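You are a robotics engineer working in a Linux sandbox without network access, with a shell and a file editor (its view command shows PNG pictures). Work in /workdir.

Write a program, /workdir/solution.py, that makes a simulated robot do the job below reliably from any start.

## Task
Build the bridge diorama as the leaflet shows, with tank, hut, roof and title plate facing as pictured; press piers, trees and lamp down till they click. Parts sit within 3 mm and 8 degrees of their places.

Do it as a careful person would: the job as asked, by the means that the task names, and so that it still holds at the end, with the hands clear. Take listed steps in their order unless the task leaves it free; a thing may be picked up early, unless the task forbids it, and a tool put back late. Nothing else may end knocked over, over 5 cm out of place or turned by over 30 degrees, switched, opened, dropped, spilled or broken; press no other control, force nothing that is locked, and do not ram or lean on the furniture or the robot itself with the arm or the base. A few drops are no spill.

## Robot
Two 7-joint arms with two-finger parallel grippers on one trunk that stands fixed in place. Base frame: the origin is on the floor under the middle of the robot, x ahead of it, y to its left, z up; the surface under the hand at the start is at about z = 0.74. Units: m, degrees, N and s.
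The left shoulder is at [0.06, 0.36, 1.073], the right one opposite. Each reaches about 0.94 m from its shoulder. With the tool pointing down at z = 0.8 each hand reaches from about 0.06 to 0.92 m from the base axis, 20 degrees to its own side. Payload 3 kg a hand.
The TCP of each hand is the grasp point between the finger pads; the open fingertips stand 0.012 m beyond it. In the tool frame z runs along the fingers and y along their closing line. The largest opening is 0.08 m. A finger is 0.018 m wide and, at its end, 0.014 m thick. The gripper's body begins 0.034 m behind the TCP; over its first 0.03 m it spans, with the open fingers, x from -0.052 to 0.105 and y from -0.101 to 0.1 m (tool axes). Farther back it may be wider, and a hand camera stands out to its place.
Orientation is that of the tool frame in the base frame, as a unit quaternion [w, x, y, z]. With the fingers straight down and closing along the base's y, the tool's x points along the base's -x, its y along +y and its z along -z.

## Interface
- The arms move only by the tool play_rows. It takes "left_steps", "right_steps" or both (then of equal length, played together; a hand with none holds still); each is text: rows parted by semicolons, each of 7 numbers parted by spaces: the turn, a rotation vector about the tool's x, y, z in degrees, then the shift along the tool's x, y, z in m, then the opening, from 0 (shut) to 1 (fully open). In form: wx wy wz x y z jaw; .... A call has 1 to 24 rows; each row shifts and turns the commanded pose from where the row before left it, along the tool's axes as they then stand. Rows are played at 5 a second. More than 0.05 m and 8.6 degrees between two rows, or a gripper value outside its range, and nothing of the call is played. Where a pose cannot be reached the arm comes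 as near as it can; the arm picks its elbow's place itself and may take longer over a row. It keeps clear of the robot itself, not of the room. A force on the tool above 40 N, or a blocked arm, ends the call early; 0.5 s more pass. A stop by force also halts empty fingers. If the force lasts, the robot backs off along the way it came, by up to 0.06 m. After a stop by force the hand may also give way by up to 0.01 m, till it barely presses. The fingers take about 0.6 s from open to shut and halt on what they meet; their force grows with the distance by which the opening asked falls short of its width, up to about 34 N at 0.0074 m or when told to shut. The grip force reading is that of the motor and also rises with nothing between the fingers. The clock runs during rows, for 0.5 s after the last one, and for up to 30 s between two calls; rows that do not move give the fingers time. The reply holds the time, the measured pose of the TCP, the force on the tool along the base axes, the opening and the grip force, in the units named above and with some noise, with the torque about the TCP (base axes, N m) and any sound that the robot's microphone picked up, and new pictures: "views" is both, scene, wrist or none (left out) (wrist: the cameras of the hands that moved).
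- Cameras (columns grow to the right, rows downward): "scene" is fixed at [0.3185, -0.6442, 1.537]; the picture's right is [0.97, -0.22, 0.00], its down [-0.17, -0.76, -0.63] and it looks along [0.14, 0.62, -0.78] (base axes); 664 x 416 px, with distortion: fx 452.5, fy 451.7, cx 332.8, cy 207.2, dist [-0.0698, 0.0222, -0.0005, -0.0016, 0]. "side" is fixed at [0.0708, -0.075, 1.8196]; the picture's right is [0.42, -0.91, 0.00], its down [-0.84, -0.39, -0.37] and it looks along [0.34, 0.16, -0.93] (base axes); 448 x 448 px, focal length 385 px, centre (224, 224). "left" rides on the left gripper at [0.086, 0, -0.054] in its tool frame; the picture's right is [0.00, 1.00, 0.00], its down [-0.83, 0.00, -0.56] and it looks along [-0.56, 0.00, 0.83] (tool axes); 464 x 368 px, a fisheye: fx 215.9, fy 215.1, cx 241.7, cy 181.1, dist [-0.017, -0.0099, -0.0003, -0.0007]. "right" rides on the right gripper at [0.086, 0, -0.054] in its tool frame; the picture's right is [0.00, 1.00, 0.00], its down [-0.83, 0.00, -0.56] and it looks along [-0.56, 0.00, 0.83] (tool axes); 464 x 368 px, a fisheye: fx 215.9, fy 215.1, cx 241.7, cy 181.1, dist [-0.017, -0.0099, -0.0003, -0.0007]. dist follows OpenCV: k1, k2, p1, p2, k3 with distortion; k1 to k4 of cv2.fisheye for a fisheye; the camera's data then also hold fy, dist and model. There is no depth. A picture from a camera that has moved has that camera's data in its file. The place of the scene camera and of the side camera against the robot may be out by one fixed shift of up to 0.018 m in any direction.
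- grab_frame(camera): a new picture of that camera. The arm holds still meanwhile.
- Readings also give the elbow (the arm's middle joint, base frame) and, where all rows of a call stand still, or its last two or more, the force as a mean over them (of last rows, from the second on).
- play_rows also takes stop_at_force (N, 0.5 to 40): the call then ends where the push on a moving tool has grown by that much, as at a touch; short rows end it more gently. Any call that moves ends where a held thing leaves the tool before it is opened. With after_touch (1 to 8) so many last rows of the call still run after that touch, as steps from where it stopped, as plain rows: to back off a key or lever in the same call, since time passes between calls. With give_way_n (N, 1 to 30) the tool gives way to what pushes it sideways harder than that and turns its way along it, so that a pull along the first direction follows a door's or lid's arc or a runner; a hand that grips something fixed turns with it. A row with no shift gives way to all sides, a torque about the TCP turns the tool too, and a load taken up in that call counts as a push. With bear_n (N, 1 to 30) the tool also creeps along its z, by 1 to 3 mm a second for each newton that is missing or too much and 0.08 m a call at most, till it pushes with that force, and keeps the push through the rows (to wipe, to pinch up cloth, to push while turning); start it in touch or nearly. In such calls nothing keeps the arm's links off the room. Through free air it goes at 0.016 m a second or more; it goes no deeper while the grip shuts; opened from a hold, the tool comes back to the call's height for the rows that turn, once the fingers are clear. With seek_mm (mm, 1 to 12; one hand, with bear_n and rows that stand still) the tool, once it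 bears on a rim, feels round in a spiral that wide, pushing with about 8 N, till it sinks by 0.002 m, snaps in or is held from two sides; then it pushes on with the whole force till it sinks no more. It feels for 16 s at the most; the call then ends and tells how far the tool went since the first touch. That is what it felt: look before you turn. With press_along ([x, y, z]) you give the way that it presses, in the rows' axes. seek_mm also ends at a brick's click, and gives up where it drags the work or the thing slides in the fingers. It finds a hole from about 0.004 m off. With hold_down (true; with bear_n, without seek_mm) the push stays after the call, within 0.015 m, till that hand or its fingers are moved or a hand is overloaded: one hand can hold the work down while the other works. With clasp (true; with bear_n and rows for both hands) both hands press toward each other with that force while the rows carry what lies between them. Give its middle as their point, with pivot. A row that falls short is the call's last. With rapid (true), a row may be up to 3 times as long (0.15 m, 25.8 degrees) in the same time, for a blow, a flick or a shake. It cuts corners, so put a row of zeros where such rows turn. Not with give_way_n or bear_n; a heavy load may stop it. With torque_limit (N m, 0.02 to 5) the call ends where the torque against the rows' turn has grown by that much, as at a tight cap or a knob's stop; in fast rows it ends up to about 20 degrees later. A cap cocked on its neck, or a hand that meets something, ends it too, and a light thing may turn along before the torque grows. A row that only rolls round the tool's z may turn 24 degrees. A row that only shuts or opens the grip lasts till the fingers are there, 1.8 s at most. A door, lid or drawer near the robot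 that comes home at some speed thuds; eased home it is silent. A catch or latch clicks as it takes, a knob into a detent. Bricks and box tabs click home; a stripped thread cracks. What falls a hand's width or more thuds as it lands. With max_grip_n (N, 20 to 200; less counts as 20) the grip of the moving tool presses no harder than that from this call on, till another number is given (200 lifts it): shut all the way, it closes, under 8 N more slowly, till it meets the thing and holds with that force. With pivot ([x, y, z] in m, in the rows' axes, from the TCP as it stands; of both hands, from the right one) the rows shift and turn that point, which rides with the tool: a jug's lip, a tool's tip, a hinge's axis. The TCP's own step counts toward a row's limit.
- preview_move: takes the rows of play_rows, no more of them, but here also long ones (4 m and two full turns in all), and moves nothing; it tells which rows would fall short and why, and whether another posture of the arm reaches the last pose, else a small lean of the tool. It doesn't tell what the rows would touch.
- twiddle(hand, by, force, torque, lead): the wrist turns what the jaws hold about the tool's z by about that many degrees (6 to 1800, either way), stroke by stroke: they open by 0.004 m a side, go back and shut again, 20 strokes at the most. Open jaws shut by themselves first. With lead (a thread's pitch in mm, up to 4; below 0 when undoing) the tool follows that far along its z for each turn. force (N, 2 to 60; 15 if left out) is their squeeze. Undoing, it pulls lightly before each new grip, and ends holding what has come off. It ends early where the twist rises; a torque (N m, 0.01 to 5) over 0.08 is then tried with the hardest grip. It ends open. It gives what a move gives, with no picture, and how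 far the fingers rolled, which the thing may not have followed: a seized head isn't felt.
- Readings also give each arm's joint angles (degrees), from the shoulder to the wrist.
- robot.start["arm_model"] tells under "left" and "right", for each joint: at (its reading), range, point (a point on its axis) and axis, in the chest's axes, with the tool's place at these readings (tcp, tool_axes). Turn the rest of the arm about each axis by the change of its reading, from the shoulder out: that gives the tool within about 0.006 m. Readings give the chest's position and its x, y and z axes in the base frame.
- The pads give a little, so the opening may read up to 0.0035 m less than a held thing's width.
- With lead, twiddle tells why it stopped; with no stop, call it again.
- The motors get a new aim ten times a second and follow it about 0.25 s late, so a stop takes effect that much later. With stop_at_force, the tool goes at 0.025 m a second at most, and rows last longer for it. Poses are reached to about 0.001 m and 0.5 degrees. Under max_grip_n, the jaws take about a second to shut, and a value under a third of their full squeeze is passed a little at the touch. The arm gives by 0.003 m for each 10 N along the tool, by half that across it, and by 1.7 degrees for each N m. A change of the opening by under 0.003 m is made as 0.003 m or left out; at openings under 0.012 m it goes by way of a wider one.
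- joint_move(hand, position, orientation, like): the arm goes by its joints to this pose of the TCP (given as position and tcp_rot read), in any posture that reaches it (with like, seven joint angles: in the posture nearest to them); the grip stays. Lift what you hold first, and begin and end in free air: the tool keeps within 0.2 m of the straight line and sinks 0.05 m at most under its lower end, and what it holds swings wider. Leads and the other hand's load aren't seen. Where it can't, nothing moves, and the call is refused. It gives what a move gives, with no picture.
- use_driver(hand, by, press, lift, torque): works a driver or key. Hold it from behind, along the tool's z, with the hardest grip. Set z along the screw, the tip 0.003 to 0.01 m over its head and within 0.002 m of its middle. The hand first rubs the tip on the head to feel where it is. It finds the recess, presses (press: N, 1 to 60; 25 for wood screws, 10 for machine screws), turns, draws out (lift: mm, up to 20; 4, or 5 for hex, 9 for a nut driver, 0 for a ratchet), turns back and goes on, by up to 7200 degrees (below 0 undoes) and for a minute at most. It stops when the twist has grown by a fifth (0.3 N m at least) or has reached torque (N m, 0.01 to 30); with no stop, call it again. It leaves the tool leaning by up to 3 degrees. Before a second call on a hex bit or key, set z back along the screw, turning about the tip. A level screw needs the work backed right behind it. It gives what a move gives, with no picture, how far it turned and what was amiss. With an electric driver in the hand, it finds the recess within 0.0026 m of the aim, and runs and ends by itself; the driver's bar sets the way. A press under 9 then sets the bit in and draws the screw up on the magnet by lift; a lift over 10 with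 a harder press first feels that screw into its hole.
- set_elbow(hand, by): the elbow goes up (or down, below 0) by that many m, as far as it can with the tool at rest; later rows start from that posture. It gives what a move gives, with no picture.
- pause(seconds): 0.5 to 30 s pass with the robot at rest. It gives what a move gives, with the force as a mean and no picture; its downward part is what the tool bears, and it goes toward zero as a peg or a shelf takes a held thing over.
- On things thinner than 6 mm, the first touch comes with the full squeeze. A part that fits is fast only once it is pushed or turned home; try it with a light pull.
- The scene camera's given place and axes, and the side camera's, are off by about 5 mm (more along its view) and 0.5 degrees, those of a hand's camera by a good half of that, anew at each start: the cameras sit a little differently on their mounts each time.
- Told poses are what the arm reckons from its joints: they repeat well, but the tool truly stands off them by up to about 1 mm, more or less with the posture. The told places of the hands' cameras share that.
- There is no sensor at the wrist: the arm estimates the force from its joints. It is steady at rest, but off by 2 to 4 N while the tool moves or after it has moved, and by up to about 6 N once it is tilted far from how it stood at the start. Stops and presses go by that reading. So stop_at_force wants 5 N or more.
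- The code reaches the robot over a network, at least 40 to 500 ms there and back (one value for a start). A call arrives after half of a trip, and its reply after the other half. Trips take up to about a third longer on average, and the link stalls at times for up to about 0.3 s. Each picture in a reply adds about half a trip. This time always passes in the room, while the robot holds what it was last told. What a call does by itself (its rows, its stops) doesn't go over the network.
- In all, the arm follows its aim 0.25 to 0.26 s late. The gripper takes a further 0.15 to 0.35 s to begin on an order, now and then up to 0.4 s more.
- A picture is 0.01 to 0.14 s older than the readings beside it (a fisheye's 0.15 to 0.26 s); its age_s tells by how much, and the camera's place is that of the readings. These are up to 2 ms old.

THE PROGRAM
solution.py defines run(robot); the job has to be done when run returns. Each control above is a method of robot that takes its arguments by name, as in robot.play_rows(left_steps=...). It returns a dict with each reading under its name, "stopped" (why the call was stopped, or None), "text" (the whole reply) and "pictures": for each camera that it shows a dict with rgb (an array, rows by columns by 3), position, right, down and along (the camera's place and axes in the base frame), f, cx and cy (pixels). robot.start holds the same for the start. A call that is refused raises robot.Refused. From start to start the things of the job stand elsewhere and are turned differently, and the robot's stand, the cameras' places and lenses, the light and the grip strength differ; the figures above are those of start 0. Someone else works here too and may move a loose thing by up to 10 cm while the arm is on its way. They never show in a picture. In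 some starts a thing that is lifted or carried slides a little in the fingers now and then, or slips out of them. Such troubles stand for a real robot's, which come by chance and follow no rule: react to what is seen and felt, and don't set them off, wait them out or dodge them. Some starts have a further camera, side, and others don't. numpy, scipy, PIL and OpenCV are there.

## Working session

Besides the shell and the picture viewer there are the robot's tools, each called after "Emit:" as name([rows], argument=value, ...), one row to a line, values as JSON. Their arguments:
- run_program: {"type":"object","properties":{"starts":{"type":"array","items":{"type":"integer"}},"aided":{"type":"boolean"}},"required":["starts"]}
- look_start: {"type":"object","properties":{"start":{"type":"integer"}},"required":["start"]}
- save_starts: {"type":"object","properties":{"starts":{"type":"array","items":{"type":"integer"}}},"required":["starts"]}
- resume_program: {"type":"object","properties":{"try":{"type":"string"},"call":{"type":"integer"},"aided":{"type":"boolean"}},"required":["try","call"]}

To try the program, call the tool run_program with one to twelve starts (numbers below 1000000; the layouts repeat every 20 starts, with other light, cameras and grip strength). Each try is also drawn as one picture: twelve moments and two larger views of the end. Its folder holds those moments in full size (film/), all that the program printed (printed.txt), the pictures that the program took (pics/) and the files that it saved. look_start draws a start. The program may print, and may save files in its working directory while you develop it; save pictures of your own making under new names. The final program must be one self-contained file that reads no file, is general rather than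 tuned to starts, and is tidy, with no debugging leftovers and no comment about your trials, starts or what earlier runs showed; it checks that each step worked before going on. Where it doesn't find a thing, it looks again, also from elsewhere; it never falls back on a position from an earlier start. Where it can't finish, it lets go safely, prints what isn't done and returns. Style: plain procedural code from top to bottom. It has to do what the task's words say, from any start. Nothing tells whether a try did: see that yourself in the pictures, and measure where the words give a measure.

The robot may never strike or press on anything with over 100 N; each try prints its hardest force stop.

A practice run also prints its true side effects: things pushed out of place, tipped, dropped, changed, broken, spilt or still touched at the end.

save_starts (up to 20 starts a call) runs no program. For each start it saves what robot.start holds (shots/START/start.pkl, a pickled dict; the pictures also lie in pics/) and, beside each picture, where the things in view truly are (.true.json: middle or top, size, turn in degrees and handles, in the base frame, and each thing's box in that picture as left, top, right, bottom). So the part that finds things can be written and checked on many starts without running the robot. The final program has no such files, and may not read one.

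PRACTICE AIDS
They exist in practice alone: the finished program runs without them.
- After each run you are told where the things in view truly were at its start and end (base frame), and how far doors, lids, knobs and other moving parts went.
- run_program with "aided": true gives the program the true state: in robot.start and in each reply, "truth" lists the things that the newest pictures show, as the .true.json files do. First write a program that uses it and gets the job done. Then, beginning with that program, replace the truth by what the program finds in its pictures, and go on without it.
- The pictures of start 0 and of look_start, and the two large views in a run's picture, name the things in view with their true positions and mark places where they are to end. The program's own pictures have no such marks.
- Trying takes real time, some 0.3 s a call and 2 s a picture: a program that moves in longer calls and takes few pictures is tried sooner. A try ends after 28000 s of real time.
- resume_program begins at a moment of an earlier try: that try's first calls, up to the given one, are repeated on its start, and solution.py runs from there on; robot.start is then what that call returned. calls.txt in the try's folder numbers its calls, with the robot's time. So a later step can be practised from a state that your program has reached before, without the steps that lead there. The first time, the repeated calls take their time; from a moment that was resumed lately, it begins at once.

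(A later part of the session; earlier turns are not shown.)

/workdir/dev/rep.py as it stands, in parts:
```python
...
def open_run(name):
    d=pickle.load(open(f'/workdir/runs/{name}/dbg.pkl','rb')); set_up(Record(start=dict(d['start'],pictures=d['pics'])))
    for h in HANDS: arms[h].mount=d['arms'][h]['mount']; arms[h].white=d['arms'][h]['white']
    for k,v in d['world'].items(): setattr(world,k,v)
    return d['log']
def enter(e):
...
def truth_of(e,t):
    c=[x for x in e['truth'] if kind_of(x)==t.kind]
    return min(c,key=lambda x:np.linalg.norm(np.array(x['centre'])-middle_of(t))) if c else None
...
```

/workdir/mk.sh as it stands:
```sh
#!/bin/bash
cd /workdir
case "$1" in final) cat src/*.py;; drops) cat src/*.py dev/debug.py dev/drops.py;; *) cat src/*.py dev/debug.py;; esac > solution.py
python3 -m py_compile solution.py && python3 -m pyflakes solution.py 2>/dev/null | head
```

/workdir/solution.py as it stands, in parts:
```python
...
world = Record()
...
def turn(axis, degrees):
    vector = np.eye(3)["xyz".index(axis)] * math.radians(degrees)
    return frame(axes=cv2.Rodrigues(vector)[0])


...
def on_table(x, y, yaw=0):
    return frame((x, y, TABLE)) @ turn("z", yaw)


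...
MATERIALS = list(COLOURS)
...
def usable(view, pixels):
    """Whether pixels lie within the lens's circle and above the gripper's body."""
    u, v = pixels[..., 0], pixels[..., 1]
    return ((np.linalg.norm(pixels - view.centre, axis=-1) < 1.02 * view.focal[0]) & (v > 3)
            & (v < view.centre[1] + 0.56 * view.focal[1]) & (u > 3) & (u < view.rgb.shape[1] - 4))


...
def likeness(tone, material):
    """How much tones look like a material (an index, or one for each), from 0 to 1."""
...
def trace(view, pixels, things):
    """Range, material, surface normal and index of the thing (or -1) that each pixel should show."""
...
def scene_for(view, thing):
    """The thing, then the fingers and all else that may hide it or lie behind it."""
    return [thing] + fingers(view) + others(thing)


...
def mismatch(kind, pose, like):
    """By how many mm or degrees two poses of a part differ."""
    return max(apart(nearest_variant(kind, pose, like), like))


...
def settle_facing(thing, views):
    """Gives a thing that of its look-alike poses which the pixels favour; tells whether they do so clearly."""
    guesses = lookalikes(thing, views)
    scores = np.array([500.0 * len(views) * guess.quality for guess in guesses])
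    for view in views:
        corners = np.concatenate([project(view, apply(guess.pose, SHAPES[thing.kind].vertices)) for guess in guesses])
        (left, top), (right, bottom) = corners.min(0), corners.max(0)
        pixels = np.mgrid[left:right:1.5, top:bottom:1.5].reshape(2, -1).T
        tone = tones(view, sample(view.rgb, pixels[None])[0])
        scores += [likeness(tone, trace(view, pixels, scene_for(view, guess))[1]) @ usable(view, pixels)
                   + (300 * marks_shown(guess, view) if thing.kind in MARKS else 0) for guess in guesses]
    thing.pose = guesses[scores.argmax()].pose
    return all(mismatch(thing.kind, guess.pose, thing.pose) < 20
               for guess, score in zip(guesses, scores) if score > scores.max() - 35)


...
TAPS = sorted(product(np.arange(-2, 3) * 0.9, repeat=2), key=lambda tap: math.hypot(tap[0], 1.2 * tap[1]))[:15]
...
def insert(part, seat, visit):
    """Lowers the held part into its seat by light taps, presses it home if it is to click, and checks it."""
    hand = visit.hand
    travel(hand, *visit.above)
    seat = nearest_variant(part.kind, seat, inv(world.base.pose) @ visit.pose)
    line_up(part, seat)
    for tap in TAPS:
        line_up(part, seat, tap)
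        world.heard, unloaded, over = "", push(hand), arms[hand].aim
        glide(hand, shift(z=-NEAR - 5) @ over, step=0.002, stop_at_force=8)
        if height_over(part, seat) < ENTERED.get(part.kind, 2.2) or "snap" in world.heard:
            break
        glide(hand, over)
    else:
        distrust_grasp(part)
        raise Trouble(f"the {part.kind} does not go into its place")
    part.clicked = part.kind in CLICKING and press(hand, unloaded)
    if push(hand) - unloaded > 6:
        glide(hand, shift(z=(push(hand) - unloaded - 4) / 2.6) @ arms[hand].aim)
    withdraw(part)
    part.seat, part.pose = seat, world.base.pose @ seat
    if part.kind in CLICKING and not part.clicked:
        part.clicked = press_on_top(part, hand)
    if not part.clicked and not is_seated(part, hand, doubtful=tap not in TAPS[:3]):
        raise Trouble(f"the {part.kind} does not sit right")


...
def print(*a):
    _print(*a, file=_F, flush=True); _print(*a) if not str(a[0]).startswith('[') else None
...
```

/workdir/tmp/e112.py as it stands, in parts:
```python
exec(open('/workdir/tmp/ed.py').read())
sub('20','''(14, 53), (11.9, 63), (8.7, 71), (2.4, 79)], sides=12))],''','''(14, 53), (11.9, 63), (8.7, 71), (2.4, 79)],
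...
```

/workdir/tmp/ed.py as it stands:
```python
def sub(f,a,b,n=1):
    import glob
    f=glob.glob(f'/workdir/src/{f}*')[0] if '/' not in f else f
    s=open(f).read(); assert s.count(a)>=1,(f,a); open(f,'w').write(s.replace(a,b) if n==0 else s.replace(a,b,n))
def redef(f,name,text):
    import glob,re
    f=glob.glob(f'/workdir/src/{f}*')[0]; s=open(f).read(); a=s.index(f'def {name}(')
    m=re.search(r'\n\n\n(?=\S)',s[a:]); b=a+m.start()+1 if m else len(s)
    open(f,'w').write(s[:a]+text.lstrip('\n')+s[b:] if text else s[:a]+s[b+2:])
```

```bash
cd /workdir && cat src/10_geometry.py src/40_arm.py
```

```text
# ---------------------------------------------------------------- geometry

def unit(v):
    v = np.asarray(v, float)
    return v / np.linalg.norm(v, axis=-1, keepdims=True)


def frame(position=(0, 0, 0), axes=np.eye(3)):
    T = np.eye(4)
    T[:3, :3], T[:3, 3] = axes, position
    return T


def shift(x=0, y=0, z=0):
    """A translation, given in mm."""
    return frame(np.array([x, y, z]) * MM)


def turn(axis, degrees):
    vector = np.eye(3)["xyz".index(axis)] * math.radians(degrees)
    return frame(axes=cv2.Rodrigues(vector)[0])


def twist(v):
    """The small motion with shift v[:3] and rotation vector v[3:]."""
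    return frame(v[:3], cv2.Rodrigues(np.array(v[3:6], float))[0])


def inv(T):
    return frame(-T[:3, :3].T @ T[:3, 3], T[:3, :3].T)


def apply(T, points):
    return np.asarray(points) @ T[:3, :3].T + T[:3, 3]


def rotvec(T):
    skew = (T[..., (2, 0, 1), (1, 2, 0)] - T[..., (1, 2, 0), (2, 0, 1)]) / 2 + 1e-12
    sine = np.linalg.norm(skew, axis=-1, keepdims=True) + 1e-30
    return skew / sine * np.arctan2(sine, (T[..., (0, 1, 2), (0, 1, 2)].sum(-1, keepdims=True) - 1) / 2)


def apart(A, B):
    """Distance in mm and angle in degrees between two poses."""
    D = inv(A) @ B
    return np.linalg.norm(D[:3, 3]) / MM, math.degrees(np.linalg.norm(rotvec(D)))


def on_table(x, y, yaw=0):
    return frame((x, y, TABLE)) @ turn("z", yaw)


def box(x0, x1, y0, y1, z0, z1):
    return [(x, y, z) for x in (x0, x1) for y in (y0, y1) for z in (z0, z1)]


def prism(axis, start, end, outline):
    """A convex outline drawn out along one axis."""
    return [np.insert(corner, "xyz".index(axis), at) for at in (start, end)
            for corner in np.array(outline, float)]


def lathe(outline, x=0, y=0, sides=16):
    """A convex outline of (radius, height) turned about an upright axis."""
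    return [(x + r * math.cos(a), y + r * math.sin(a), z) for r, z in outline
            for a in np.arange(sides) * 2 * math.pi / sides]


def make_shape(solids, spacing=4):
    """Planes, edges and surface points of a union of convex (material, corners in mm)."""
    planes, first, edges, corners, skin = [], [], [], [], []
    for _, points in solids:
        points = np.array(points, float) * MM
        hull = ConvexHull(points)
        alike = np.abs(hull.equations[:, None] - hull.equations).max(2) < 1e-5
        kept, face = np.unique(alike.argmax(1), return_inverse=True)
        face, known = face + len(planes), sum(map(len, corners))
        for i, triangle in enumerate(hull.simplices):
            edges += [(*(np.delete(triangle, j) + known), face[i], face[other])
                      for j, other in enumerate(hull.neighbors[i]) if face[i] < face[other]]
            a, b, c = points[triangle]
            n = int(np.ptp(points[triangle], axis=0).max() / (spacing * MM)) + 2
            s, t = np.tril_indices(n + 1)
            skin.append(a + np.outer(s - t, b - a) / n + np.outer(t, c - a) / n)
        first.append(len(planes))
        planes += list(hull.equations[kept])
        corners.append(points)
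    skin = np.concatenate(skin)
    skin = skin[np.unique(np.round(skin / (0.7 * spacing * MM)), axis=0, return_index=True)[1]]
    planes, vertices = np.array(planes), np.concatenate(corners)
    owner = np.repeat(np.arange(len(first)), np.diff(first + [len(planes)]))
    materials = [solids[i][0].split()[0 if up > 0.9 else -1] for i, up in zip(owner, planes[:, 2])]
    return Record(normals=planes[:, :3], offsets=planes[:, 3], first=np.array(first), owner=owner,
                  edges=np.array(edges), vertices=vertices, solids=corners, skin=skin,
                  materials=np.array([MATERIALS.index(name) for name in materials]),
                  middle=(vertices.min(0) + vertices.max(0)) / 2,
                  radius=np.linalg.norm(np.ptp(vertices, axis=0)) / 2)


def stable_attitudes(shape):
    """The attitudes in which a shape lies still on a table."""
    planes = np.unique(ConvexHull(shape.vertices).equations.round(5), axis=0)
    depths = -(planes[:, :3] @ shape.skin.mean(0) + planes[:, 3])
    steady = (depths / np.maximum(planes[:, :3] @ planes[:, :3].T, 1e-6)).min(1) > depths - 1e-6
    return [frame(axes=Rotation.align_vectors((0, 0, -1), normal)[0].as_matrix()) for normal in planes[steady, :3]]


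def outside(shape, points):
    """How far each point lies outside each solid of a shape, at least."""
    return np.maximum.reduceat(points @ shape.normals.T + shape.offsets, shape.first, axis=1)


def cast(shape, origin, directions):
    """Range and face of the first hit of each ray on a shape; FAR and -1 for a miss."""
    slope = directions @ shape.normals.T
    slope[np.abs(slope) < 1e-9] = 1e-9
    crossing = -(shape.normals @ origin + shape.offsets) / slope
    entries = np.where(slope < 0, crossing, -FAR)
    enter = np.maximum.reduceat(entries, shape.first, axis=1)
    leave = np.minimum.reduceat(np.where(slope > 0, crossing, FAR), shape.first, axis=1)
    enter = np.where((enter < leave) & (enter > 0), enter, FAR)
    face = np.where(shape.owner == enter.argmin(1)[:, None], entries, -FAR).argmax(1)
    return enter.min(1), np.where(enter.min(1) < FAR, face, -1)

# ---------------------------------------------------------------- arm kinematics and clearance

POSTURE_WEIGHTS = np.array([0.3, 0.1, 1.0, 0.0, 0.5, 0.0, 0.0])
STRETCHED_ELBOW = math.radians(30)
LONGEST_SWING = 1.4
PARKED = np.array([-0.3, -0.55, 0, 2.3, 0, 1.0, 0])
HAND_BALLS = np.array([(0, 0, -260, 60), (0, 0, -200, 60), (0, 0, -140, 60), (0, 0, -78, 56),
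                       (0, 68, -72, 48), (0, -68, -72, 48), (0, -70, -140, 35),
                       (93, 0, -66, 24)]) * MM


def forward(hand, q):
    """Tool poses, joint places and joint axes for a batch of postures."""
    arm = arms[hand]
    R, t = np.tile(np.eye(3), (len(q), 1, 1)), np.zeros((len(q), 3))
    joints, axes = np.zeros((2, len(q), 7, 3))
    for i in range(7):
        joints[:, i], axes[:, i] = R @ arm.points[i] + t, R @ arm.axes[i]
        K = np.cross(np.eye(3), arm.axes[i])
        angle = (q[:, i] - arm.zero[i])[:, None, None]
        R = R @ (np.eye(3) + np.sin(angle) * K + (1 - np.cos(angle)) * (K @ K))
        t = joints[:, i] - R @ arm.points[i]
    T = np.tile(np.eye(4), (len(q), 1, 1))
    T[:, :3, :3], T[:, :3, 3] = R, t
    return T @ arm.tool, joints, axes


def strain(hand, q):
    """How awkward postures are, and the slope of that."""
    low, high = arms[hand].limits
    near = np.maximum(0, q - high + 0.4) - np.maximum(0, low + 0.4 - q)
    return (POSTURE_WEIGHTS * q * q + 12 * near * near).sum(-1), 2 * POSTURE_WEIGHTS * q + 24 * near


def inverse(hand, targets, q, rounds=25, ease=0.0):
    """Postures near q that reach the targets, and their strain (infinite where none does)."""
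    low, high = arms[hand].limits
    for k in range(rounds):
        T, joints, axes = forward(hand, q)
        error = np.c_[targets[:, :3, 3] - T[:, :3, 3], 0.3 * rotvec(targets[:, :3, :3] @ T[:, :3, :3].swapaxes(1, 2))]
        Jt = np.concatenate([np.cross(axes, T[:, None, :3, 3] - joints), 0.3 * axes], 2)
        J = Jt.swapaxes(1, 2)
        relief = np.clip(-ease * strain(hand, q)[1], -0.1, 0.1)[..., None] * (k < rounds - 6)
        step = relief + Jt @ np.linalg.solve(J @ Jt + 2e-4 * np.eye(6), error[..., None] - J @ relief)
        q = q + step[..., 0] * 0.4 / np.maximum(0.4, np.abs(step).max(1))
        if ease and k < rounds / 3:
            middle = (low[6] + high[6]) / 2
            q[:, 6] = middle + (q[:, 6] - middle + math.pi) % (2 * math.pi) - math.pi
            q[:, :6] = np.clip(q[:, :6], low[:6] + 0.06, high[:6] - 0.06)
        else:
            q = np.clip(q, low + 0.06, high - 0.06)
    return q, np.where(np.linalg.norm(error, axis=1) < MM, strain(hand, q)[0], np.inf)


def postures(hand, targets):
    """The easiest posture for each target pose, and its strain."""
    targets = np.repeat(np.array(targets), 3, axis=0)
    offset = targets[:, :3, 3] - arms[hand].points[0]
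    seeds = np.tile([[0, 0.3, 0, 2.2, roll, 0.7, 0] for roll in (-1, 0, 1)], (len(targets) // 3, 1))
    seeds[:, 0] = -SIDE[hand] * np.arctan2(offset[:, 1], offset[:, 0])
    q, cost = inverse(hand, targets, seeds, rounds=50, ease=0.08)
    best = cost.reshape(-1, 3).argmin(1) + np.arange(0, len(cost), 3)
    return q[best], cost[best]


def arm_balls(hand, q):
    """Centres and radii of balls: four up to the elbow, eight down to the flange, then on hand and load."""
    T, joints, axes = forward(hand, q)
    shoulder, bend, elbow, wrist = joints[:, [0, 2, 3, 4]].transpose(1, 0, 2)
    links = [shoulder - (0, 0, 0.27), shoulder - (0, 0, 0.14), shoulder, (shoulder + bend) / 2, elbow,
             (2 * elbow + wrist) / 3, (elbow + 2 * wrist) / 3, wrist + 0.05 * axes[:, 5],
             wrist - 0.05 * axes[:, 5]]
    riders = np.r_[HAND_BALLS, [(0, side * (arms[hand].jaw * 0.04 + 0.011), -0.006, 0.024) for side in BOTH]]
    load, on_hand = arms[hand].load, len(riders)
    if load:
        skin = SHAPES[load.kind].skin
        riders = np.r_[riders, [(*point, 0.006) for point in apply(inv(load.held), skin[::len(skin) // 40])]]
    riding = riders[:, :3] @ T[:, :3, :3].swapaxes(1, 2) + T[:, None, :3, 3]
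    riding[:, on_hand:, 2] -= load.grasp.sag * MM if load else 0
    return (np.concatenate([np.stack(links, 1), riding], 1),
            np.r_[0.11, 0.1, 0.11, 0.09, 0.11, 0.1, 0.1, 0.075, 0.075, riders[:, 3]])


def other(hand):
    return HANDS[hand == "left"]


def obstacles(without=None):
    """Points on all that stands on the table."""
    standing = [thing for thing in world.things if thing.name != getattr(without, "name", None) and not thing.hand]
    return np.concatenate([world.clutter] + [apply(thing.pose, SHAPES[thing.kind].skin) for thing in standing])


def arm_clearance(hand, q, tree, in_transit=False, beside=PARKED):
    """Least room round an arm per posture, the other arm standing beside it; in transit also round the hand."""
    centres, radii = arm_balls(hand, q)
    own = np.linalg.norm(centres[:, 9:17, None] - centres[:, None, :4], axis=3) - radii[9:17, None] - radii[:4]
    span = slice(4, None if in_transit else 12)
    room = np.minimum(tree.query(centres[:, span], distance_upper_bound=0.2)[0], centres[:, span, 2] - TABLE)
    walls = (np.array([world.back, world.left]) + 0.01 - centres[:, span, :2]).min(2)
    room = np.minimum.reduce([room, walls, centres[:, span, 1] - ARMS_RIGHT]) - radii[span]
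    if in_transit and arms[hand].load:
        room = np.c_[room, centres[:, -1, :2] - (world.front, world.right)]
    theirs, their_radii = arm_balls(other(hand), np.atleast_2d(beside))
    between = np.linalg.norm(centres[:, 4:, None] - theirs[:, None], axis=3) - radii[4:, None] - their_radii
    return np.minimum.reduce([room.min(1), between.min((1, 2)) - 0.01, own.min((1, 2)) + 0.02])


# ---------------------------------------------------------------- moving

def tool_pose(hand):
    w, x, y, z = world.reading[hand + "_tcp_rot"]
    return frame(world.reading[hand + "_position"], Rotation.from_quat([x, y, z, w]).as_matrix())


def take_reading(reply):
    world.reading = reply
    for hand in HANDS:
        arms[hand].q = np.radians(reply[hand + "_joint angles"])


def take_reply(hand, reply):
    """Notes what a move has reported; returns why the arm stopped early, if it did."""
    take_reading(reply)
    world.heard += str(reply.get("heard", ""))
    if reply["stopped"]:
        arms[hand].aim = tool_pose(hand)
        if arms[hand].load and "left the tool" in reply["stopped"]:
            raise Trouble(f"the {arms[hand].load.kind} has slipped out of the fingers")
    return reply["stopped"]


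def play(hand, rows, **options):
    """Plays rows and follows the commanded pose; returns why the arm stopped early, if it did."""
    arm = arms[hand]
    for i in range(0, len(rows), 24):
        text = ";".join(" ".join(f"{v:.6f}" for v in (*np.degrees(row[3:]), *row[:3], arm.jaw))
                        for row in rows[i:i + 24])
        try:
            reply = world.robot.play_rows(**{hand + "_steps": text}, **options)
        except world.robot.Refused as refusal:
            raise Trouble(f"the {hand} arm refused a move") from refusal
        if take_reply(hand, reply):
            return reply["stopped"]
        for row in rows[i:i + 24]:
            arm.aim = arm.aim @ twist(row)
    return None


def glide(hand, *targets, step=0.03, rest=1, **options):
    """Moves the tool along straight lines through the targets."""
    rows, at = [], arms[hand].aim
    for target in targets:
        way, spin = target[:3, 3] - at[:3, 3], rotvec(inv(at) @ target)
        count = int(max(np.linalg.norm(way) / step, np.linalg.norm(spin) / 0.13)) + 1
        for _ in range(count):
            rows.append(np.r_[at[:3, :3].T @ way, spin] / count)
            at = at @ twist(rows[-1])
    return play(hand, rows + [np.zeros(6)] * rest, **options)


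def set_jaws(hand, millimetres):
    arms[hand].jaw = min(1.0, millimetres / 80)
    play(hand, [np.zeros(6)])


def back_off(hand, target):
    """Takes a hand away from what has stopped it on its way to a target, and keeps clear of that from then on."""
    arm = arms[hand]
    away = unit(world.reading[hand + "_contact_force"] + 8 * unit(arm.aim[:3, 3] - target[:3, 3]))
    centres, radii = arm_balls(hand, arm.q[None])
    world.clutter = np.r_[world.clutter, centres[0, 12:17] - np.outer(radii[12:17], away)]
    glide(hand, shift(z=30) @ frame(0.04 * away) @ arm.aim, stop_at_force=15)


def swing(hand, q, target):
    """One move by the joints; a move that the robot refuses is made in two halves or, if short, straight."""
    arm = arms[hand]
    x, y, z, w = Rotation.from_matrix(target[:3, :3]).as_quat().tolist()
    try:
        reply = world.robot.joint_move(hand=hand, position=target[:3, 3].tolist(),
                                       orientation=[w, x, y, z], like=np.degrees(q).tolist())
        arm.aim = target
        stopped = take_reply(hand, reply)
    except world.robot.Refused:
        if np.abs(q - arm.q).max() > 0.4:
            half = (q + arm.q) / 2
            swing(hand, half, forward(hand, half[None])[0][0])
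            return swing(hand, q, target)
        stopped = glide(hand, target)
    if stopped:
        back_off(hand, target)
    if stopped or apart(tool_pose(hand), target)[0] > 5:
        arm.aim = tool_pose(hand)
        raise Trouble(f"the {hand} arm was stopped on its way")


def route(hand, goal, beside=PARKED):
    """Postures that lead the arm to the goal posture with room to spare, or None."""
    start, tree = arms[hand].q, cKDTree(obstacles())
    low, high = arms[hand].limits

    def raised(q, height):
        lifted, cost = inverse(hand, shift(0, 0, height) @ forward(hand, q[None])[0], q[None])
        leaned = q - np.array([0, 1, 0, 0.3, 0, -0.7, 0]) * height / 450
        return lifted[0] if np.isfinite(cost[0]) else np.clip(leaned, low + 0.06, high - 0.06)

    def free(i, j):
        count = int(np.abs(stops[j] - stops[i]).max() / 0.06) + 3
        growth = np.linspace(0, 0.004 * count, count)
        wanted = np.minimum(0.03, np.minimum(room[i] + growth, room[j] + growth[::-1])) - 0.003
        return (arm_clearance(hand, np.linspace(stops[i], stops[j], count), tree, True, beside) > wanted).all()

    stops = np.array([start, goal])
    room = np.minimum(0.03, arm_clearance(hand, stops, tree, True, beside))
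    room -= 0.3 * np.abs(room) + 0.002
    if free(0, 1):
        return [goal]
    stops = np.array([start, goal] + [raised(q, height) for height in (50, 110, 200, 320)
                                      for q in (start, goal, (start + goal) / 2)])
    stops = np.r_[stops, np.clip(stops[8:] + np.random.default_rng(0).normal(0, 0.4, (6, 6, 7)),
                                 low + 0.1, high - 0.1).reshape(-1, 7)]
    room = np.r_[room, [0.03] * (len(stops) - 2)]
    legs = 0.6 + np.linalg.norm((stops[:, None] - stops) * (1, 1, 1, 1, 0.6, 0.6, 0.3), axis=2)
    cramped = 2 + np.flatnonzero(arm_clearance(hand, stops[2:], tree, True, beside) < 0.03)
    legs[cramped] = legs[:, cramped] = legs[0, 1] = legs[1, 0] = np.inf
    proven = set()
    while True:
        lengths, toward_goal = dijkstra(legs, indices=1, return_predecessors=True)
        if np.isinf(lengths[0]):
            return None
        way = [0]
        while way[-1] != 1:
            way.append(toward_goal[way[-1]])
        for i, j in zip(way, way[1:]):
            if (i, j) not in proven and not free(i, j):
                legs[i, j] = legs[j, i] = np.inf
                break
            proven.add((i, j))
        else:
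            return list(stops[way[1:]])


def follow_route(hand, q, target):
    """Goes to a posture by swings that are short enough to keep to the planned way."""
    way = route(hand, q, arms[other(hand)].q)
    if way is None:
        raise Trouble(f"the {hand} arm has no free way")
    vias = [via for start, end in zip([arms[hand].q] + way, way)
            for via in np.linspace(start, end, int(np.abs(end - start).max() / LONGEST_SWING) + 2)[1:]]
    for via in vias[:-1]:
        swing(hand, via, forward(hand, via[None])[0][0])
    swing(hand, q, target)


def park(hand):
    """Folds an arm up on its own side, out of the other's way."""
    if not arms[hand].parked:
        q = np.r_[PARKED[:6], arms[hand].q[6].clip(-2.5, 1.0)]
        follow_route(hand, q, forward(hand, q[None])[0][0])
        arms[hand].parked = True


def travel(hand, q, target):
    """Takes the tool to a pose in free air, in the posture q."""
    park(other(hand))
    arms[hand].parked = False
    follow_route(hand, q, target)


def set_up(robot):
    start = robot.start
    world.robot, world.heard, world.things = robot, "", []
    world.doubt, world.dice = 0, np.random.default_rng(0)
    for hand in HANDS:
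        model, chest = start["arm_model"][hand], np.array(start["chest position"])
        axes = Rotation.from_matrix(np.array(model["tool_axes"]).T).as_matrix()
        arms[hand] = Record(zero=np.radians(model["at"]), limits=np.radians(model["range"]).T,
                            points=model["point"] + chest, axes=unit(model["axis"]),
                            tool=frame(model["tcp"] + chest, axes), jaw=1.0, load=None, parked=False)
        arms[hand].limits[0, 3] = STRETCHED_ELBOW
    take_reading(start)
    for hand in HANDS:
        arm, picture = arms[hand], start["pictures"][hand]
        arm.aim = tool_pose(hand)
        arm.mount = arm.told_mount = inv(arm.aim) @ told_camera(picture)
```

```bash
cd /workdir && cat src/50_plan.py
```

```text
# ---------------------------------------------------------------- planning

HOVER, STRAIGHT, PARTED, DRAGGED = 70, 30, 130, 40
LEAST_ROOM = 0.8 * MM
WAY = np.array([0, 8, 18, STRAIGHT, 40, 55, HOVER])
HAND = make_shape([("robot", corners) for corners in (
    prism("y", -102, 102, [(x * s, z) for s in BOTH for x, z in ((20, -34), (32, -50), (32, -105))]),
    box(-54, 0, -20, 20, -90, -42),
    prism("y", -14, 14, [(75, -60), (93, -47), (111, -73), (94, -85)]),
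    prism("y", -14, 14, [(25, -85), (80, -66), (94, -85), (25, -105)]))], 8)
FINGER = make_shape([("robot", prism("x", -9, 9, [(0, 12), (14, 12), (16, -6), (0, -6)])),
                     ("robot", prism("x", -11, 11, [(5, -6), (16, -6), (25, -22), (25, -36), (5, -36)]))], 5)
ACROSS = turn("z", 90)


def grips(tips, width, opening, way=UPRIGHT, leans=(0, -15, 15, -30, 30), final=True):
    """Grasps that reach down to the points (mm) with the fingertips, leaning about the closing line."""
    found = []
    for tip, lean, flip in product(tips, leans, (0, 180)):
        height = 12 * math.cos(math.radians(lean)) + 9 * abs(math.sin(math.radians(lean)))
        found.append(Record(pose=shift(*tip) @ way @ shift(z=height) @ turn("y", lean) @ turn("z", flip) @ DOWN,
                            width=width, opening=opening, final=final, sag=0, cost=final * (lean / 27) ** 2))
    return found


def tilted_grips(tips, width, opening, leans):
    """Grasps in which a lying part can be stood up."""
    return grips(tips, width, opening, leans=[-lean for lean in leans], final=False)


GRASPS = {
    "pier": grips([(0, 0, 9)], 20, 32, ACROSS) + tilted_grips([(-6.9, -36.3, 19.3), (-6.9, 36.3, 19.3)], 15, 30, [60]),
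    "deck": grips([(0, 0, 2)], 56, 68),
    "tank": grips([(-15, 0, 6)], 50, 62),
    "truss": grips([(-38, 0, 28.2), (38, 0, 28.2)], 5, 16),
    "plate": grips([(0, 0, 6)], 76, 80, ACROSS),
    "hut": grips([(0, 0, 14)], 36, 48) + grips([(0, 0, 14)], 36, 48, ACROSS),
    "roof": grips([(0, 0, 4)], 42, 54, ACROSS),
    "tree": grips([(0, 0, 42)], 26, 44) + tilted_grips([(-4, 0, 36.4)], 26, 44, [50, 60]),
    "lamp": grips([(0, 0, 32)], 4, 32) + tilted_grips([(-9, 0, 29.2)], 4, 32, [47])
    + tilted_grips([(-9, 0, 27)], 4, 32, [60]),
}
# Points (mm) round which a part can be pinched to get it out of an awkward place or attitude.
PINCHES = {
    "pier": [(0, y, 10) for y in (-36, -15, 15, 36)], "deck": [(x, 0, 5) for x in (-55, 0, 55)],
    "tank": [(-45, 0, 12), (-18, 0, 14), (12, 0, 12)], "plate": [(x, 0, 5) for x in (-26, 0, 26)],
    "truss": [(x, 0, z) for x in (-42, 0, 42) for z in (4, 30)], "hut": [(0, 0, 9), (0, 0, 25)],
    "roof": [(0, 0, 9)], "tree": [(0, 0, 44)], "lamp": [(0, 0, 10), (0, 0, 36)],
}


def table_room(tool, grasp):
    tips = np.array(box(-9, 9, -grasp.opening / 2 - 14, grasp.opening / 2 + 14, 0, 12)) * MM
    return min(apply(tool, tips)[:, 2].min() + 3 * MM, apply(tool, HAND.vertices)[:, 2].min()) - TABLE


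def hand_room(tool, grasp, points, offsets):
    """Room round the hand at a grasp, shifted by each of the offsets; the fingers need less than the body."""
    local = apply(inv(tool), points[np.linalg.norm(points - apply(tool, (0.02, 0, -0.05)), axis=1) < 0.2])
    local = (local - (offsets @ tool[:3, :3])[:, None]).reshape(-1, 3)
    body = outside(HAND, local[local[:, 2] < -0.02]).min(initial=0.02)
    local = local[(local[:, 2] < 0.03) & (np.abs(local[:, 0]) < 0.03)]
    local[:, 1] = np.abs(local[:, 1])
    local[:, 1] -= np.clip(local[:, 1] - 0.007, grasp.width * MM / 2, grasp.opening * MM / 2)
    return min(body - 1.5 * MM, outside(FINGER, local).min(initial=0.02))


def pinch(kind, pose, tool, back):
    """The grasp of a part between fingers that stand at least so far (mm) back from a tool pose, or None.

    A part that is held off its middle may swing down in the fingers; the grasp's sag (mm) allows for that."""
    skin = SHAPES[kind].skin
    local = apply(inv(tool) @ pose, skin) / MM
    between = local[(np.abs(local[:, 0]) < 11) & (local[:, 2] < 13), 1]
    grasp = Record(width=np.ptp(between), opening=min(80, np.ptp(between) + 12), final=False)
    tool = tool @ shift(y=(between.min() + between.max()) / 2)
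    back = max(back, (4.2 - table_room(tool, grasp) / MM) / -tool[2, 2])
    grasp.sag = 2.5 * max(0, abs(local[:, 0].mean()) - 10)
    grasp.pose, grasp.cost = inv(pose) @ tool @ shift(z=-back), back / 10 + grasp.sag / 40
    on_pads = local[(np.abs(local[:, 0]) < 9) & (local[:, 2] + back < 9), 1]
    if (back < 13 and len(on_pads) and grasp.width < min(77, np.ptp(on_pads) + 4)
            and outside(HAND, apply(inv(grasp.pose), skin)).min() > 2 * MM):
        return grasp
    return None


def pinches(kind, pose, crooked=False):
    """Grasps from many sides on a part in any pose; crooked ones also meet its faces at an angle."""
    closings = [unit(line * (1, 1, abs(line[2]) > 0.12)) for line in pose[:3, :3].T if abs(line[2]) < 0.7]
    if SYMMETRY.get(kind, 1) > 2:
        closings = [unit(np.cross(pose[:3, 2], (1e-6, 0, 1)))]
    skews, rolls = ((0, -20, 20, -40, 40), (0, -14, 14)) if crooked else ([0], [0])
    found = []
    for point, closing in product(np.array(PINCHES[kind]) * MM, closings):
        level = unit(np.cross(closing, (0, 0, 1)))
        centre = frame(apply(pose, point), np.array([level, closing, np.cross(level, closing)]).T)
        for skew, roll, lean, flip, back in product(skews, rolls, (0, -22, 22, -42, 42), (0, 180), (0, 8)):
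            tool = centre @ turn("z", skew) @ turn("x", roll) @ turn("y", lean) @ turn("z", flip) @ DOWN
            grasp = pinch(kind, pose, tool, back)
            if grasp and not (found and np.allclose(grasp.pose, found[-1].pose)):
                grasp.cost += (skew / 25) ** 2 + (roll / 12) ** 2
                found.append(grasp)
    return found


def visits(part, poses, holds, swerve=0):
    """The ways to bring a hand with a grasp to a part in one of these poses, best first.

    The empty hand comes and goes along its fingers, the laden hand upright. With a swerve (mm) the outer
    part of both ways bends away from the shoulder."""
    points = obstacles(part)
    tree, found = cKDTree(points), []
    for hand in HANDS:
        tries = [(pose, grasp) for holder, grasp in holds if holder == hand for pose in poses
                 if table_room(pose @ grasp.pose, grasp) > 4 * MM]
        if not tries:
            continue
        tools = np.array([pose @ grasp.pose for pose, grasp in tries])
        outward = unit((tools[:, :3, 3] - arms[hand].points[0]) * (1, 1, 0))
        bend = outward[:, None] * (np.maximum(0, WAY - STRAIGHT) * swerve / (HOVER - STRAIGHT))[:, None]
        behind, above = (bend - tools[:, None, :3, 2] * WAY[:, None]) * MM, (bend + np.outer(WAY, (0, 0, 1))) * MM
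        above[:, -1, 2] += [grasp.sag * MM for _, grasp in tries]
        q, cost = postures(hand, tools)
        arm_room, hovers = arm_clearance(hand, q, tree), []
        for offsets in (behind, above):
            hover = tools.copy()
            hover[:, :3, 3] += offsets[:, -1]
            q_hover, cost_hover = inverse(hand, hover, q, 14, 0.03)
            cost, arm_room = np.maximum(cost, cost_hover), np.minimum(arm_room, arm_clearance(hand, q_hover, tree))
            hovers.append(list(zip(q_hover, hover)))
        for i in np.flatnonzero(np.isfinite(cost) & (arm_room > 0.01)):
            pose, grasp = tries[i]
            offsets = np.r_[behind[i], above[i]]
            farthest = (apply(tools[i], HAND.vertices).max(0) + offsets.max(0))[:2]
            room = min(hand_room(tools[i], grasp, points, offsets), *((world.back, world.left) - farthest))
            if swerve:
                carried = apply(pose, SHAPES[part.kind].skin[::3]) + above[i, WAY > STRAIGHT, None]
                room = min(room, tree.query(carried, distance_upper_bound=0.02)[0].min() - 3 * MM)
            if room > LEAST_ROOM:
                eye = (tools[i] @ arms[hand].mount)[:3, 3]
                line_of_sight = np.linspace(eye, apply(pose, SHAPES[part.kind].middle), 20)
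                hidden = tree.query(line_of_sight[:15])[0].min() < 4 * MM
                crowding = 3 * math.exp(-room / 0.0025) + 2 * max(0, 1 - arm_room[i] / 0.05)
                variety = world.doubt * world.dice.random()
                found.append(Record(hand=hand, grasp=grasp, pose=pose, behind=hovers[0][i], above=hovers[1][i],
                                    cost=cost[i] + crowding + 5 * hidden + swerve / 50 + variety))
    return sorted(found, key=lambda visit: visit.cost + visit.grasp.cost)


def ways_to_pick(part, poses, grasps):
    """The visits that take up a part with one of these grasps; for a held part, the hold that it is in."""
    if part.hand:
        return [Record(hand=part.hand, grasp=part.grasp, cost=0)]
    holds = list(product(HANDS, grasps))
    return visits(part, poses, holds) or visits(part, poses, holds, swerve=60)


def cheapest(moves):
    """The best of some moves, each being its cost, its first visit and its second."""
    return min(moves, key=lambda move: move[0], default=(np.inf, None, None))


def pairs(firsts, seconds):
    """The moves that begin with one of the first visits and end with one of the second."""
    return [(first.cost + second.cost + first.grasp.cost, first, second) for first in firsts for second in seconds
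            if first.hand == second.hand and first.grasp is second.grasp]


def best_holds(found, count=4):
    """Hands and grasps of each hand's best visits."""
    return [(hand, grasp) for hand in HANDS for grasp in
            list({id(visit.grasp): visit.grasp for visit in found if visit.hand == hand}.values())[:count]]


def free_spots(part, hands):
    """Free places on the table to put a part down, those first that suit these hands and are not by the edge."""
    radius = SHAPES[part.kind].radius
    spots = np.vstack(level_grid(world.front + radius + 0.025, world.back - 0.2, WORK_RIGHT, world.left - 0.15, 0.015))
    room = cKDTree(obstacles(part)[:, :2]).query(spots[:, :2])[0] - radius
    cost = 0.3 * np.linalg.norm(spots - middle_of(part), axis=1) - 3 * np.minimum(room, 0.08)
    cost += 1.5 * np.maximum(0, world.front + 0.17 - spots[:, 0])
    for hand in hands:
        cost += 6 * (np.linalg.norm((spots - arms[hand].points[0])[:, :2], axis=1) - 0.5) ** 2
    cost[room < 0.015] = np.inf
    while np.isfinite(cost.min()):
        spot = spots[cost.argmin()]
        cost[np.linalg.norm(spots - spot, axis=1) < 0.06] = np.inf
        yield spot


def room_round(part, pose):
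    """How far a part in this pose would be from all else on the table."""
    return cKDTree(obstacles(part)).query(apply(pose, SHAPES[part.kind].skin))[0].min()


def can_rest(kind, attitude, grasp):
    """Whether a part can be put on the table in this attitude and grasp."""
    return table_room(resting(kind, attitude, 0, 0) @ grasp.pose, grasp) > 4 * MM


def all_yaws(part, attitude, spot):
    return [resting(part.kind, turn("z", yaw) @ attitude, *spot[:2]) for yaw in range(0, 360, 30)]


def relay(part, attitude, picks, next_holds, further_cost=lambda visit: 0):
    """The best move to a free place, in this attitude, from which one of the next holds can be taken."""
    picks, moves = [visit for visit in picks if can_rest(part.kind, attitude, visit.grasp)], []
    spots = free_spots(part, [picks[0].hand, next_holds[0][0]]) if picks and next_holds else []
    for tried, spot in enumerate(spots):
        if tried >= (3 if cheapest(moves)[0] < np.inf else 25):
            break
        lays = all_yaws(part, attitude, spot)
        alike = [variants(part.kind, lay)[:1 if attitude is UPRIGHT else None] for lay in lays]
        onward = visits(part, sum(alike, []), next_holds)
        for cost, pick_up, put in pairs(picks, visits(part, lays, best_holds(picks))):
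            same = variants(part.kind, put.pose)
            cost += min([visit.cost + further_cost(visit) for visit in onward
                         if np.abs(same - visit.pose).max((1, 2)).min() < 1e-4], default=np.inf)
            moves.append((cost, pick_up, put))
    return cheapest(moves)


def set_aside(part, picks):
    """The best move to a free place, in whatever attitude suits the grasp."""
    moves, attitudes = [], stable_attitudes(SHAPES[part.kind])
    for pick_up, spot in product(picks[:30], list(free_spots(part, HANDS))[:6]):
        attitude = min(attitudes, key=lambda rest: (rest @ pick_up.grasp.pose)[2, 2]
                       - can_rest(part.kind, rest, pick_up.grasp) - 0.5 * (rest[2, 2] > 0.99))
        moves += pairs([pick_up], visits(part, all_yaws(part, attitude, spot), [(pick_up.hand, pick_up.grasp)]))[:1]
        if len(moves) == 4:
            break
    return cheapest(moves)


def drag_out(part):
    """The best move that draws a part away from its neighbours, with the shut fingertips on its top."""
    skin, points = apply(part.pose, SHAPES[part.kind].skin), obstacles(part)
    tree = cKDTree(points[points[:, 2] > skin[:, 2].min() + 4 * MM])
    top = skin[(skin[:, 2] - 0.5 * np.linalg.norm((skin - middle_of(part))[:, :2], axis=1)).argmax()]
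    gains = []
    for bearing in range(0, 360, 20):
        way = turn("z", bearing)[:3, 0] * DRAGGED * MM
        rooms = [tree.query(skin + share * way)[0].min() for share in (0, 0.33, 0.66, 1)]
        if rooms[0] < 0.1 and (skin + 2 * way)[:, 0].min() > world.front:
            gains.append((np.mean(rooms[1:]) - rooms[0], bearing, way))
    moves = []
    for gain, bearing, way in sorted(gains, reverse=True)[:3]:
        touches = []
        for behind, yaw in product((0, 6), range(0, 180, 30)):
            for touch in grips([(-behind, 0, 0)], 0, 0, turn("z", yaw), (0, -15, 15)):
                touch.pose = inv(part.pose) @ frame(top) @ turn("z", bearing) @ touch.pose
                touch.final, touch.cost = False, 3 * touch.cost - behind / 6 - 200 * gain + 6
                touches.append(touch)
        starts = visits(part, [part.pose], list(product(HANDS, touches))) if gain > 4 * MM else []
        moves += pairs(starts, visits(part, [frame(way) @ part.pose], best_holds(starts)))
    return cheapest(moves)


def hand_points(grasp):
    """Points on the hand and its fingers in a grasp, in the part's axes."""
    finger = np.concatenate([FINGER.skin + (0, span * MM / 2, 0) for span in (grasp.width, grasp.opening)])
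    return apply(grasp.pose, np.r_[HAND.skin, finger, finger * (1, -1, 1)])


def meeting(part, picks):
    """The best move that passes a part to the other hand in mid-air, into a grasp in which it can be stood up."""
    takes = pinches(part.kind, on_table(0, 0))
    tree, moves = cKDTree(obstacles(part)), []
    spots = list(free_spots(part, HANDS))[:3]
    for pick_up in picks if spots else []:
        giver, given, taker = pick_up.hand, pick_up.grasp, other(pick_up.hand)
        points, apart_enough = hand_points(given), []
        for take in takes:
            parting = np.r_[np.outer(WAY, -take.pose[:3, 2]), np.outer(WAY, given.pose[:3, 2])] * MM
            room = hand_room(take.pose, take, points, parting)
            apart_enough += [(take.cost - 100 * room, take)] * int(room > 5 * MM)
        for cost, take in sorted(apart_enough, key=lambda entry: entry[0])[:2]:
            poses = [shift(z=240) @ frame(spot) @ turn("z", yaw * SIDE[taker]) @ turn("y", -pitch)
                     @ turn("z", roll) @ DOWN @ inv(given.pose)
                     for spot, yaw, pitch, roll in product(spots, (50, 90), (20, 50, 80), range(0, 360, 30))]
            q, giving = postures(giver, poses @ given.pose)
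            q_take, taking = postures(taker, poses @ take.pose)
            waits = poses @ take.pose @ shift(z=-PARTED)
            q_wait, waiting = inverse(taker, waits, q_take, 14, 0.03)
            q_left, leaving = inverse(giver, poses @ given.pose @ shift(z=-PARTED), q, 14, 0.03)
            room = np.minimum(arm_clearance(taker, q_wait, tree, True, q),
                              arm_clearance(giver, q_left, tree, True, q_take))
            crowding = np.where(room > 0.01, 0.03 / room, np.inf)
            costs = np.maximum(giving, leaving) + np.maximum(taking, waiting) + crowding
            i = costs.argmin()
            moves.append((costs[i] + cost + pick_up.cost + given.cost, pick_up,
                          Record(hand=giver, above=(q[i], poses[i] @ given.pose), pose=poses[i],
                                 taker=Record(hand=taker, grasp=take, behind=(q_wait[i], waits[i])))))
        if sum(move[0] < np.inf for move in moves) > 4:
            break
    return cheapest(moves)


def aside_options(part):
    """The best moves to a free place: with a square pinch, with a crooked one and by dragging."""
    for surcharge, crooked in ((16, False), (20, True)):
        picks = ways_to_pick(part, [part.pose], pinches(part.kind, part.pose, crooked))
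        yield "aside", surcharge, set_aside(part, picks)
    if part.examined:
        yield "drag", 30, drag_out(part)


def move_options(part, goal):
    """The best move of each sort toward a goal, the simplest sort first: its ending, a surcharge and the move."""
    kind, grasps = part.kind, GRASPS[part.kind]
    finals = visits(part, variants(kind, goal), [hold for hold in product(HANDS, grasps) if hold[1].final])
    if not finals:
        return
    least = finals[0].cost + finals[0].grasp.cost

    def stand(picks):
        return relay(part, UPRIGHT, picks, best_holds(finals),
                     lambda visit: cheapest(pairs([visit], finals))[0] - visit.cost - least)

    picks = ways_to_pick(part, variants(kind, part.pose), grasps)
    cost, pick_up, put = cheapest(pairs(picks, finals))
    yield "insert", 0, (cost - least, pick_up, put)
    yield "lay", 2, stand(picks)
    picks = ways_to_pick(part, [part.pose], pinches(kind, part.pose))
    yield "lay", 3, stand(picks)
    for rest in USUAL_RESTS.get(kind, [])[1:] if picks else []:
        lying = min(variants(kind, rest), key=lambda attitude: (attitude @ picks[0].grasp.pose)[2, 2])
        standing_holds = [hold for hold in product(HANDS, grasps) if can_rest(kind, UPRIGHT, hold[1])]
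        yield "lay", 4, relay(part, lying, picks, standing_holds)
    if not part.hand:
        yield "pass", 7, meeting(part, picks)
    yield from aside_options(part)


def plan_move(part, goal):
    """What a part's next move is to end with, and its two visits; without a goal it is only moved aside."""
    least, plan = np.inf, (None, None, None)
    for ending, surcharge, (cost, pick_up, put) in aside_options(part) if goal is None else move_options(part, goal):
        if cost + surcharge < least:
            least, plan = cost + surcharge, (ending, pick_up, put)
        if least < surcharge + 4:
            break
    return plan


def pick_cost(part):
    """The cost of the easiest way to pinch a part where it lies."""
    for crooked in (False, True):
        picks = ways_to_pick(part, [part.pose], pinches(part.kind, part.pose, crooked))
        if picks:
            return picks[0].cost + picks[0].grasp.cost
    return np.inf


def gets_boxed_in(part):
    """Whether a part will be hard to take up once the steps before its own are done."""
    last = max(number for number, (kind, *_) in enumerate(STEPS) if kind == part.kind)
    built = np.concatenate([apply(world.base.pose @ shift(*place), SHAPES[kind].skin) for kind, *place in STEPS[:last]])
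    if cKDTree(built).query(middle_of(part))[0] > 0.15:
        return False
    clutter, cost_now = world.clutter, pick_cost(part)
    world.clutter = np.r_[clutter, built]
    cost_then = pick_cost(part)
    world.clutter = clutter
    return cost_then > cost_now + 2
```

```bash
cd /workdir && export OMP_NUM_THREADS=1 OPENBLAS_NUM_THREADS=1 && cp -r src src_bak8 && cat > tmp/e1.py <<'EOF'
exec(open('/workdir/tmp/ed.py').read())
sub('34','''        scores += [likeness(tone, trace(view, pixels, scene_for(view, guess))[1]) @ usable(view, pixels)
''','''        telling = usable(view, pixels) * (1 + 4 * likeness(tone, MATERIALS.index("door")))
        scores += [likeness(tone, trace(view, pixels, scene_for(view, guess))[1]) @ telling
''')
sub('60','doubtful=tap not in TAPS[:3])','doubtful=part.tumbled or tap not in TAPS[:3])')
EOF
python3 tmp/e1.py && cat > tmp/t96.py <<'EOF'
exec(open('/workdir/dev/rep.py').read())
log=open_run('041_start8')
es=[e for e in log if 661<e['call']<=678]
views=[enter(e) for e in es]
hut=[t for t in world.things if t.kind=='hut'][0]
tr=truth_of(es[-1],hut)
for n in (4,5):
  for a in (0,90,180):
    true=on_table(*tr['centre'][:2],tr['yaw']); hut.pose=true@turn('z',a); hut.tumbled=True; hut.lost=False
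    print(n,a,settle_facing(hut,views[:n]),mismatch('hut',hut.pose,true))
EOF
./mk.sh final; python3 tmp/t96.py; awk 'length>120' solution.py | wc -l; wc -l solution.py; grep -n "open(\|pickle\|truth" solution.py; cp solution.py tmp/final_v2.py
```

```text
4 0 True 0.4099184745203362
4 90 True 0.4099184745233681
4 180 True 0.40991847452027236
5 0 True 0.2814836766884059
5 90 True 0.28148367668887525
5 180 True 0.2814836766890076
0
2164 solution.py
```

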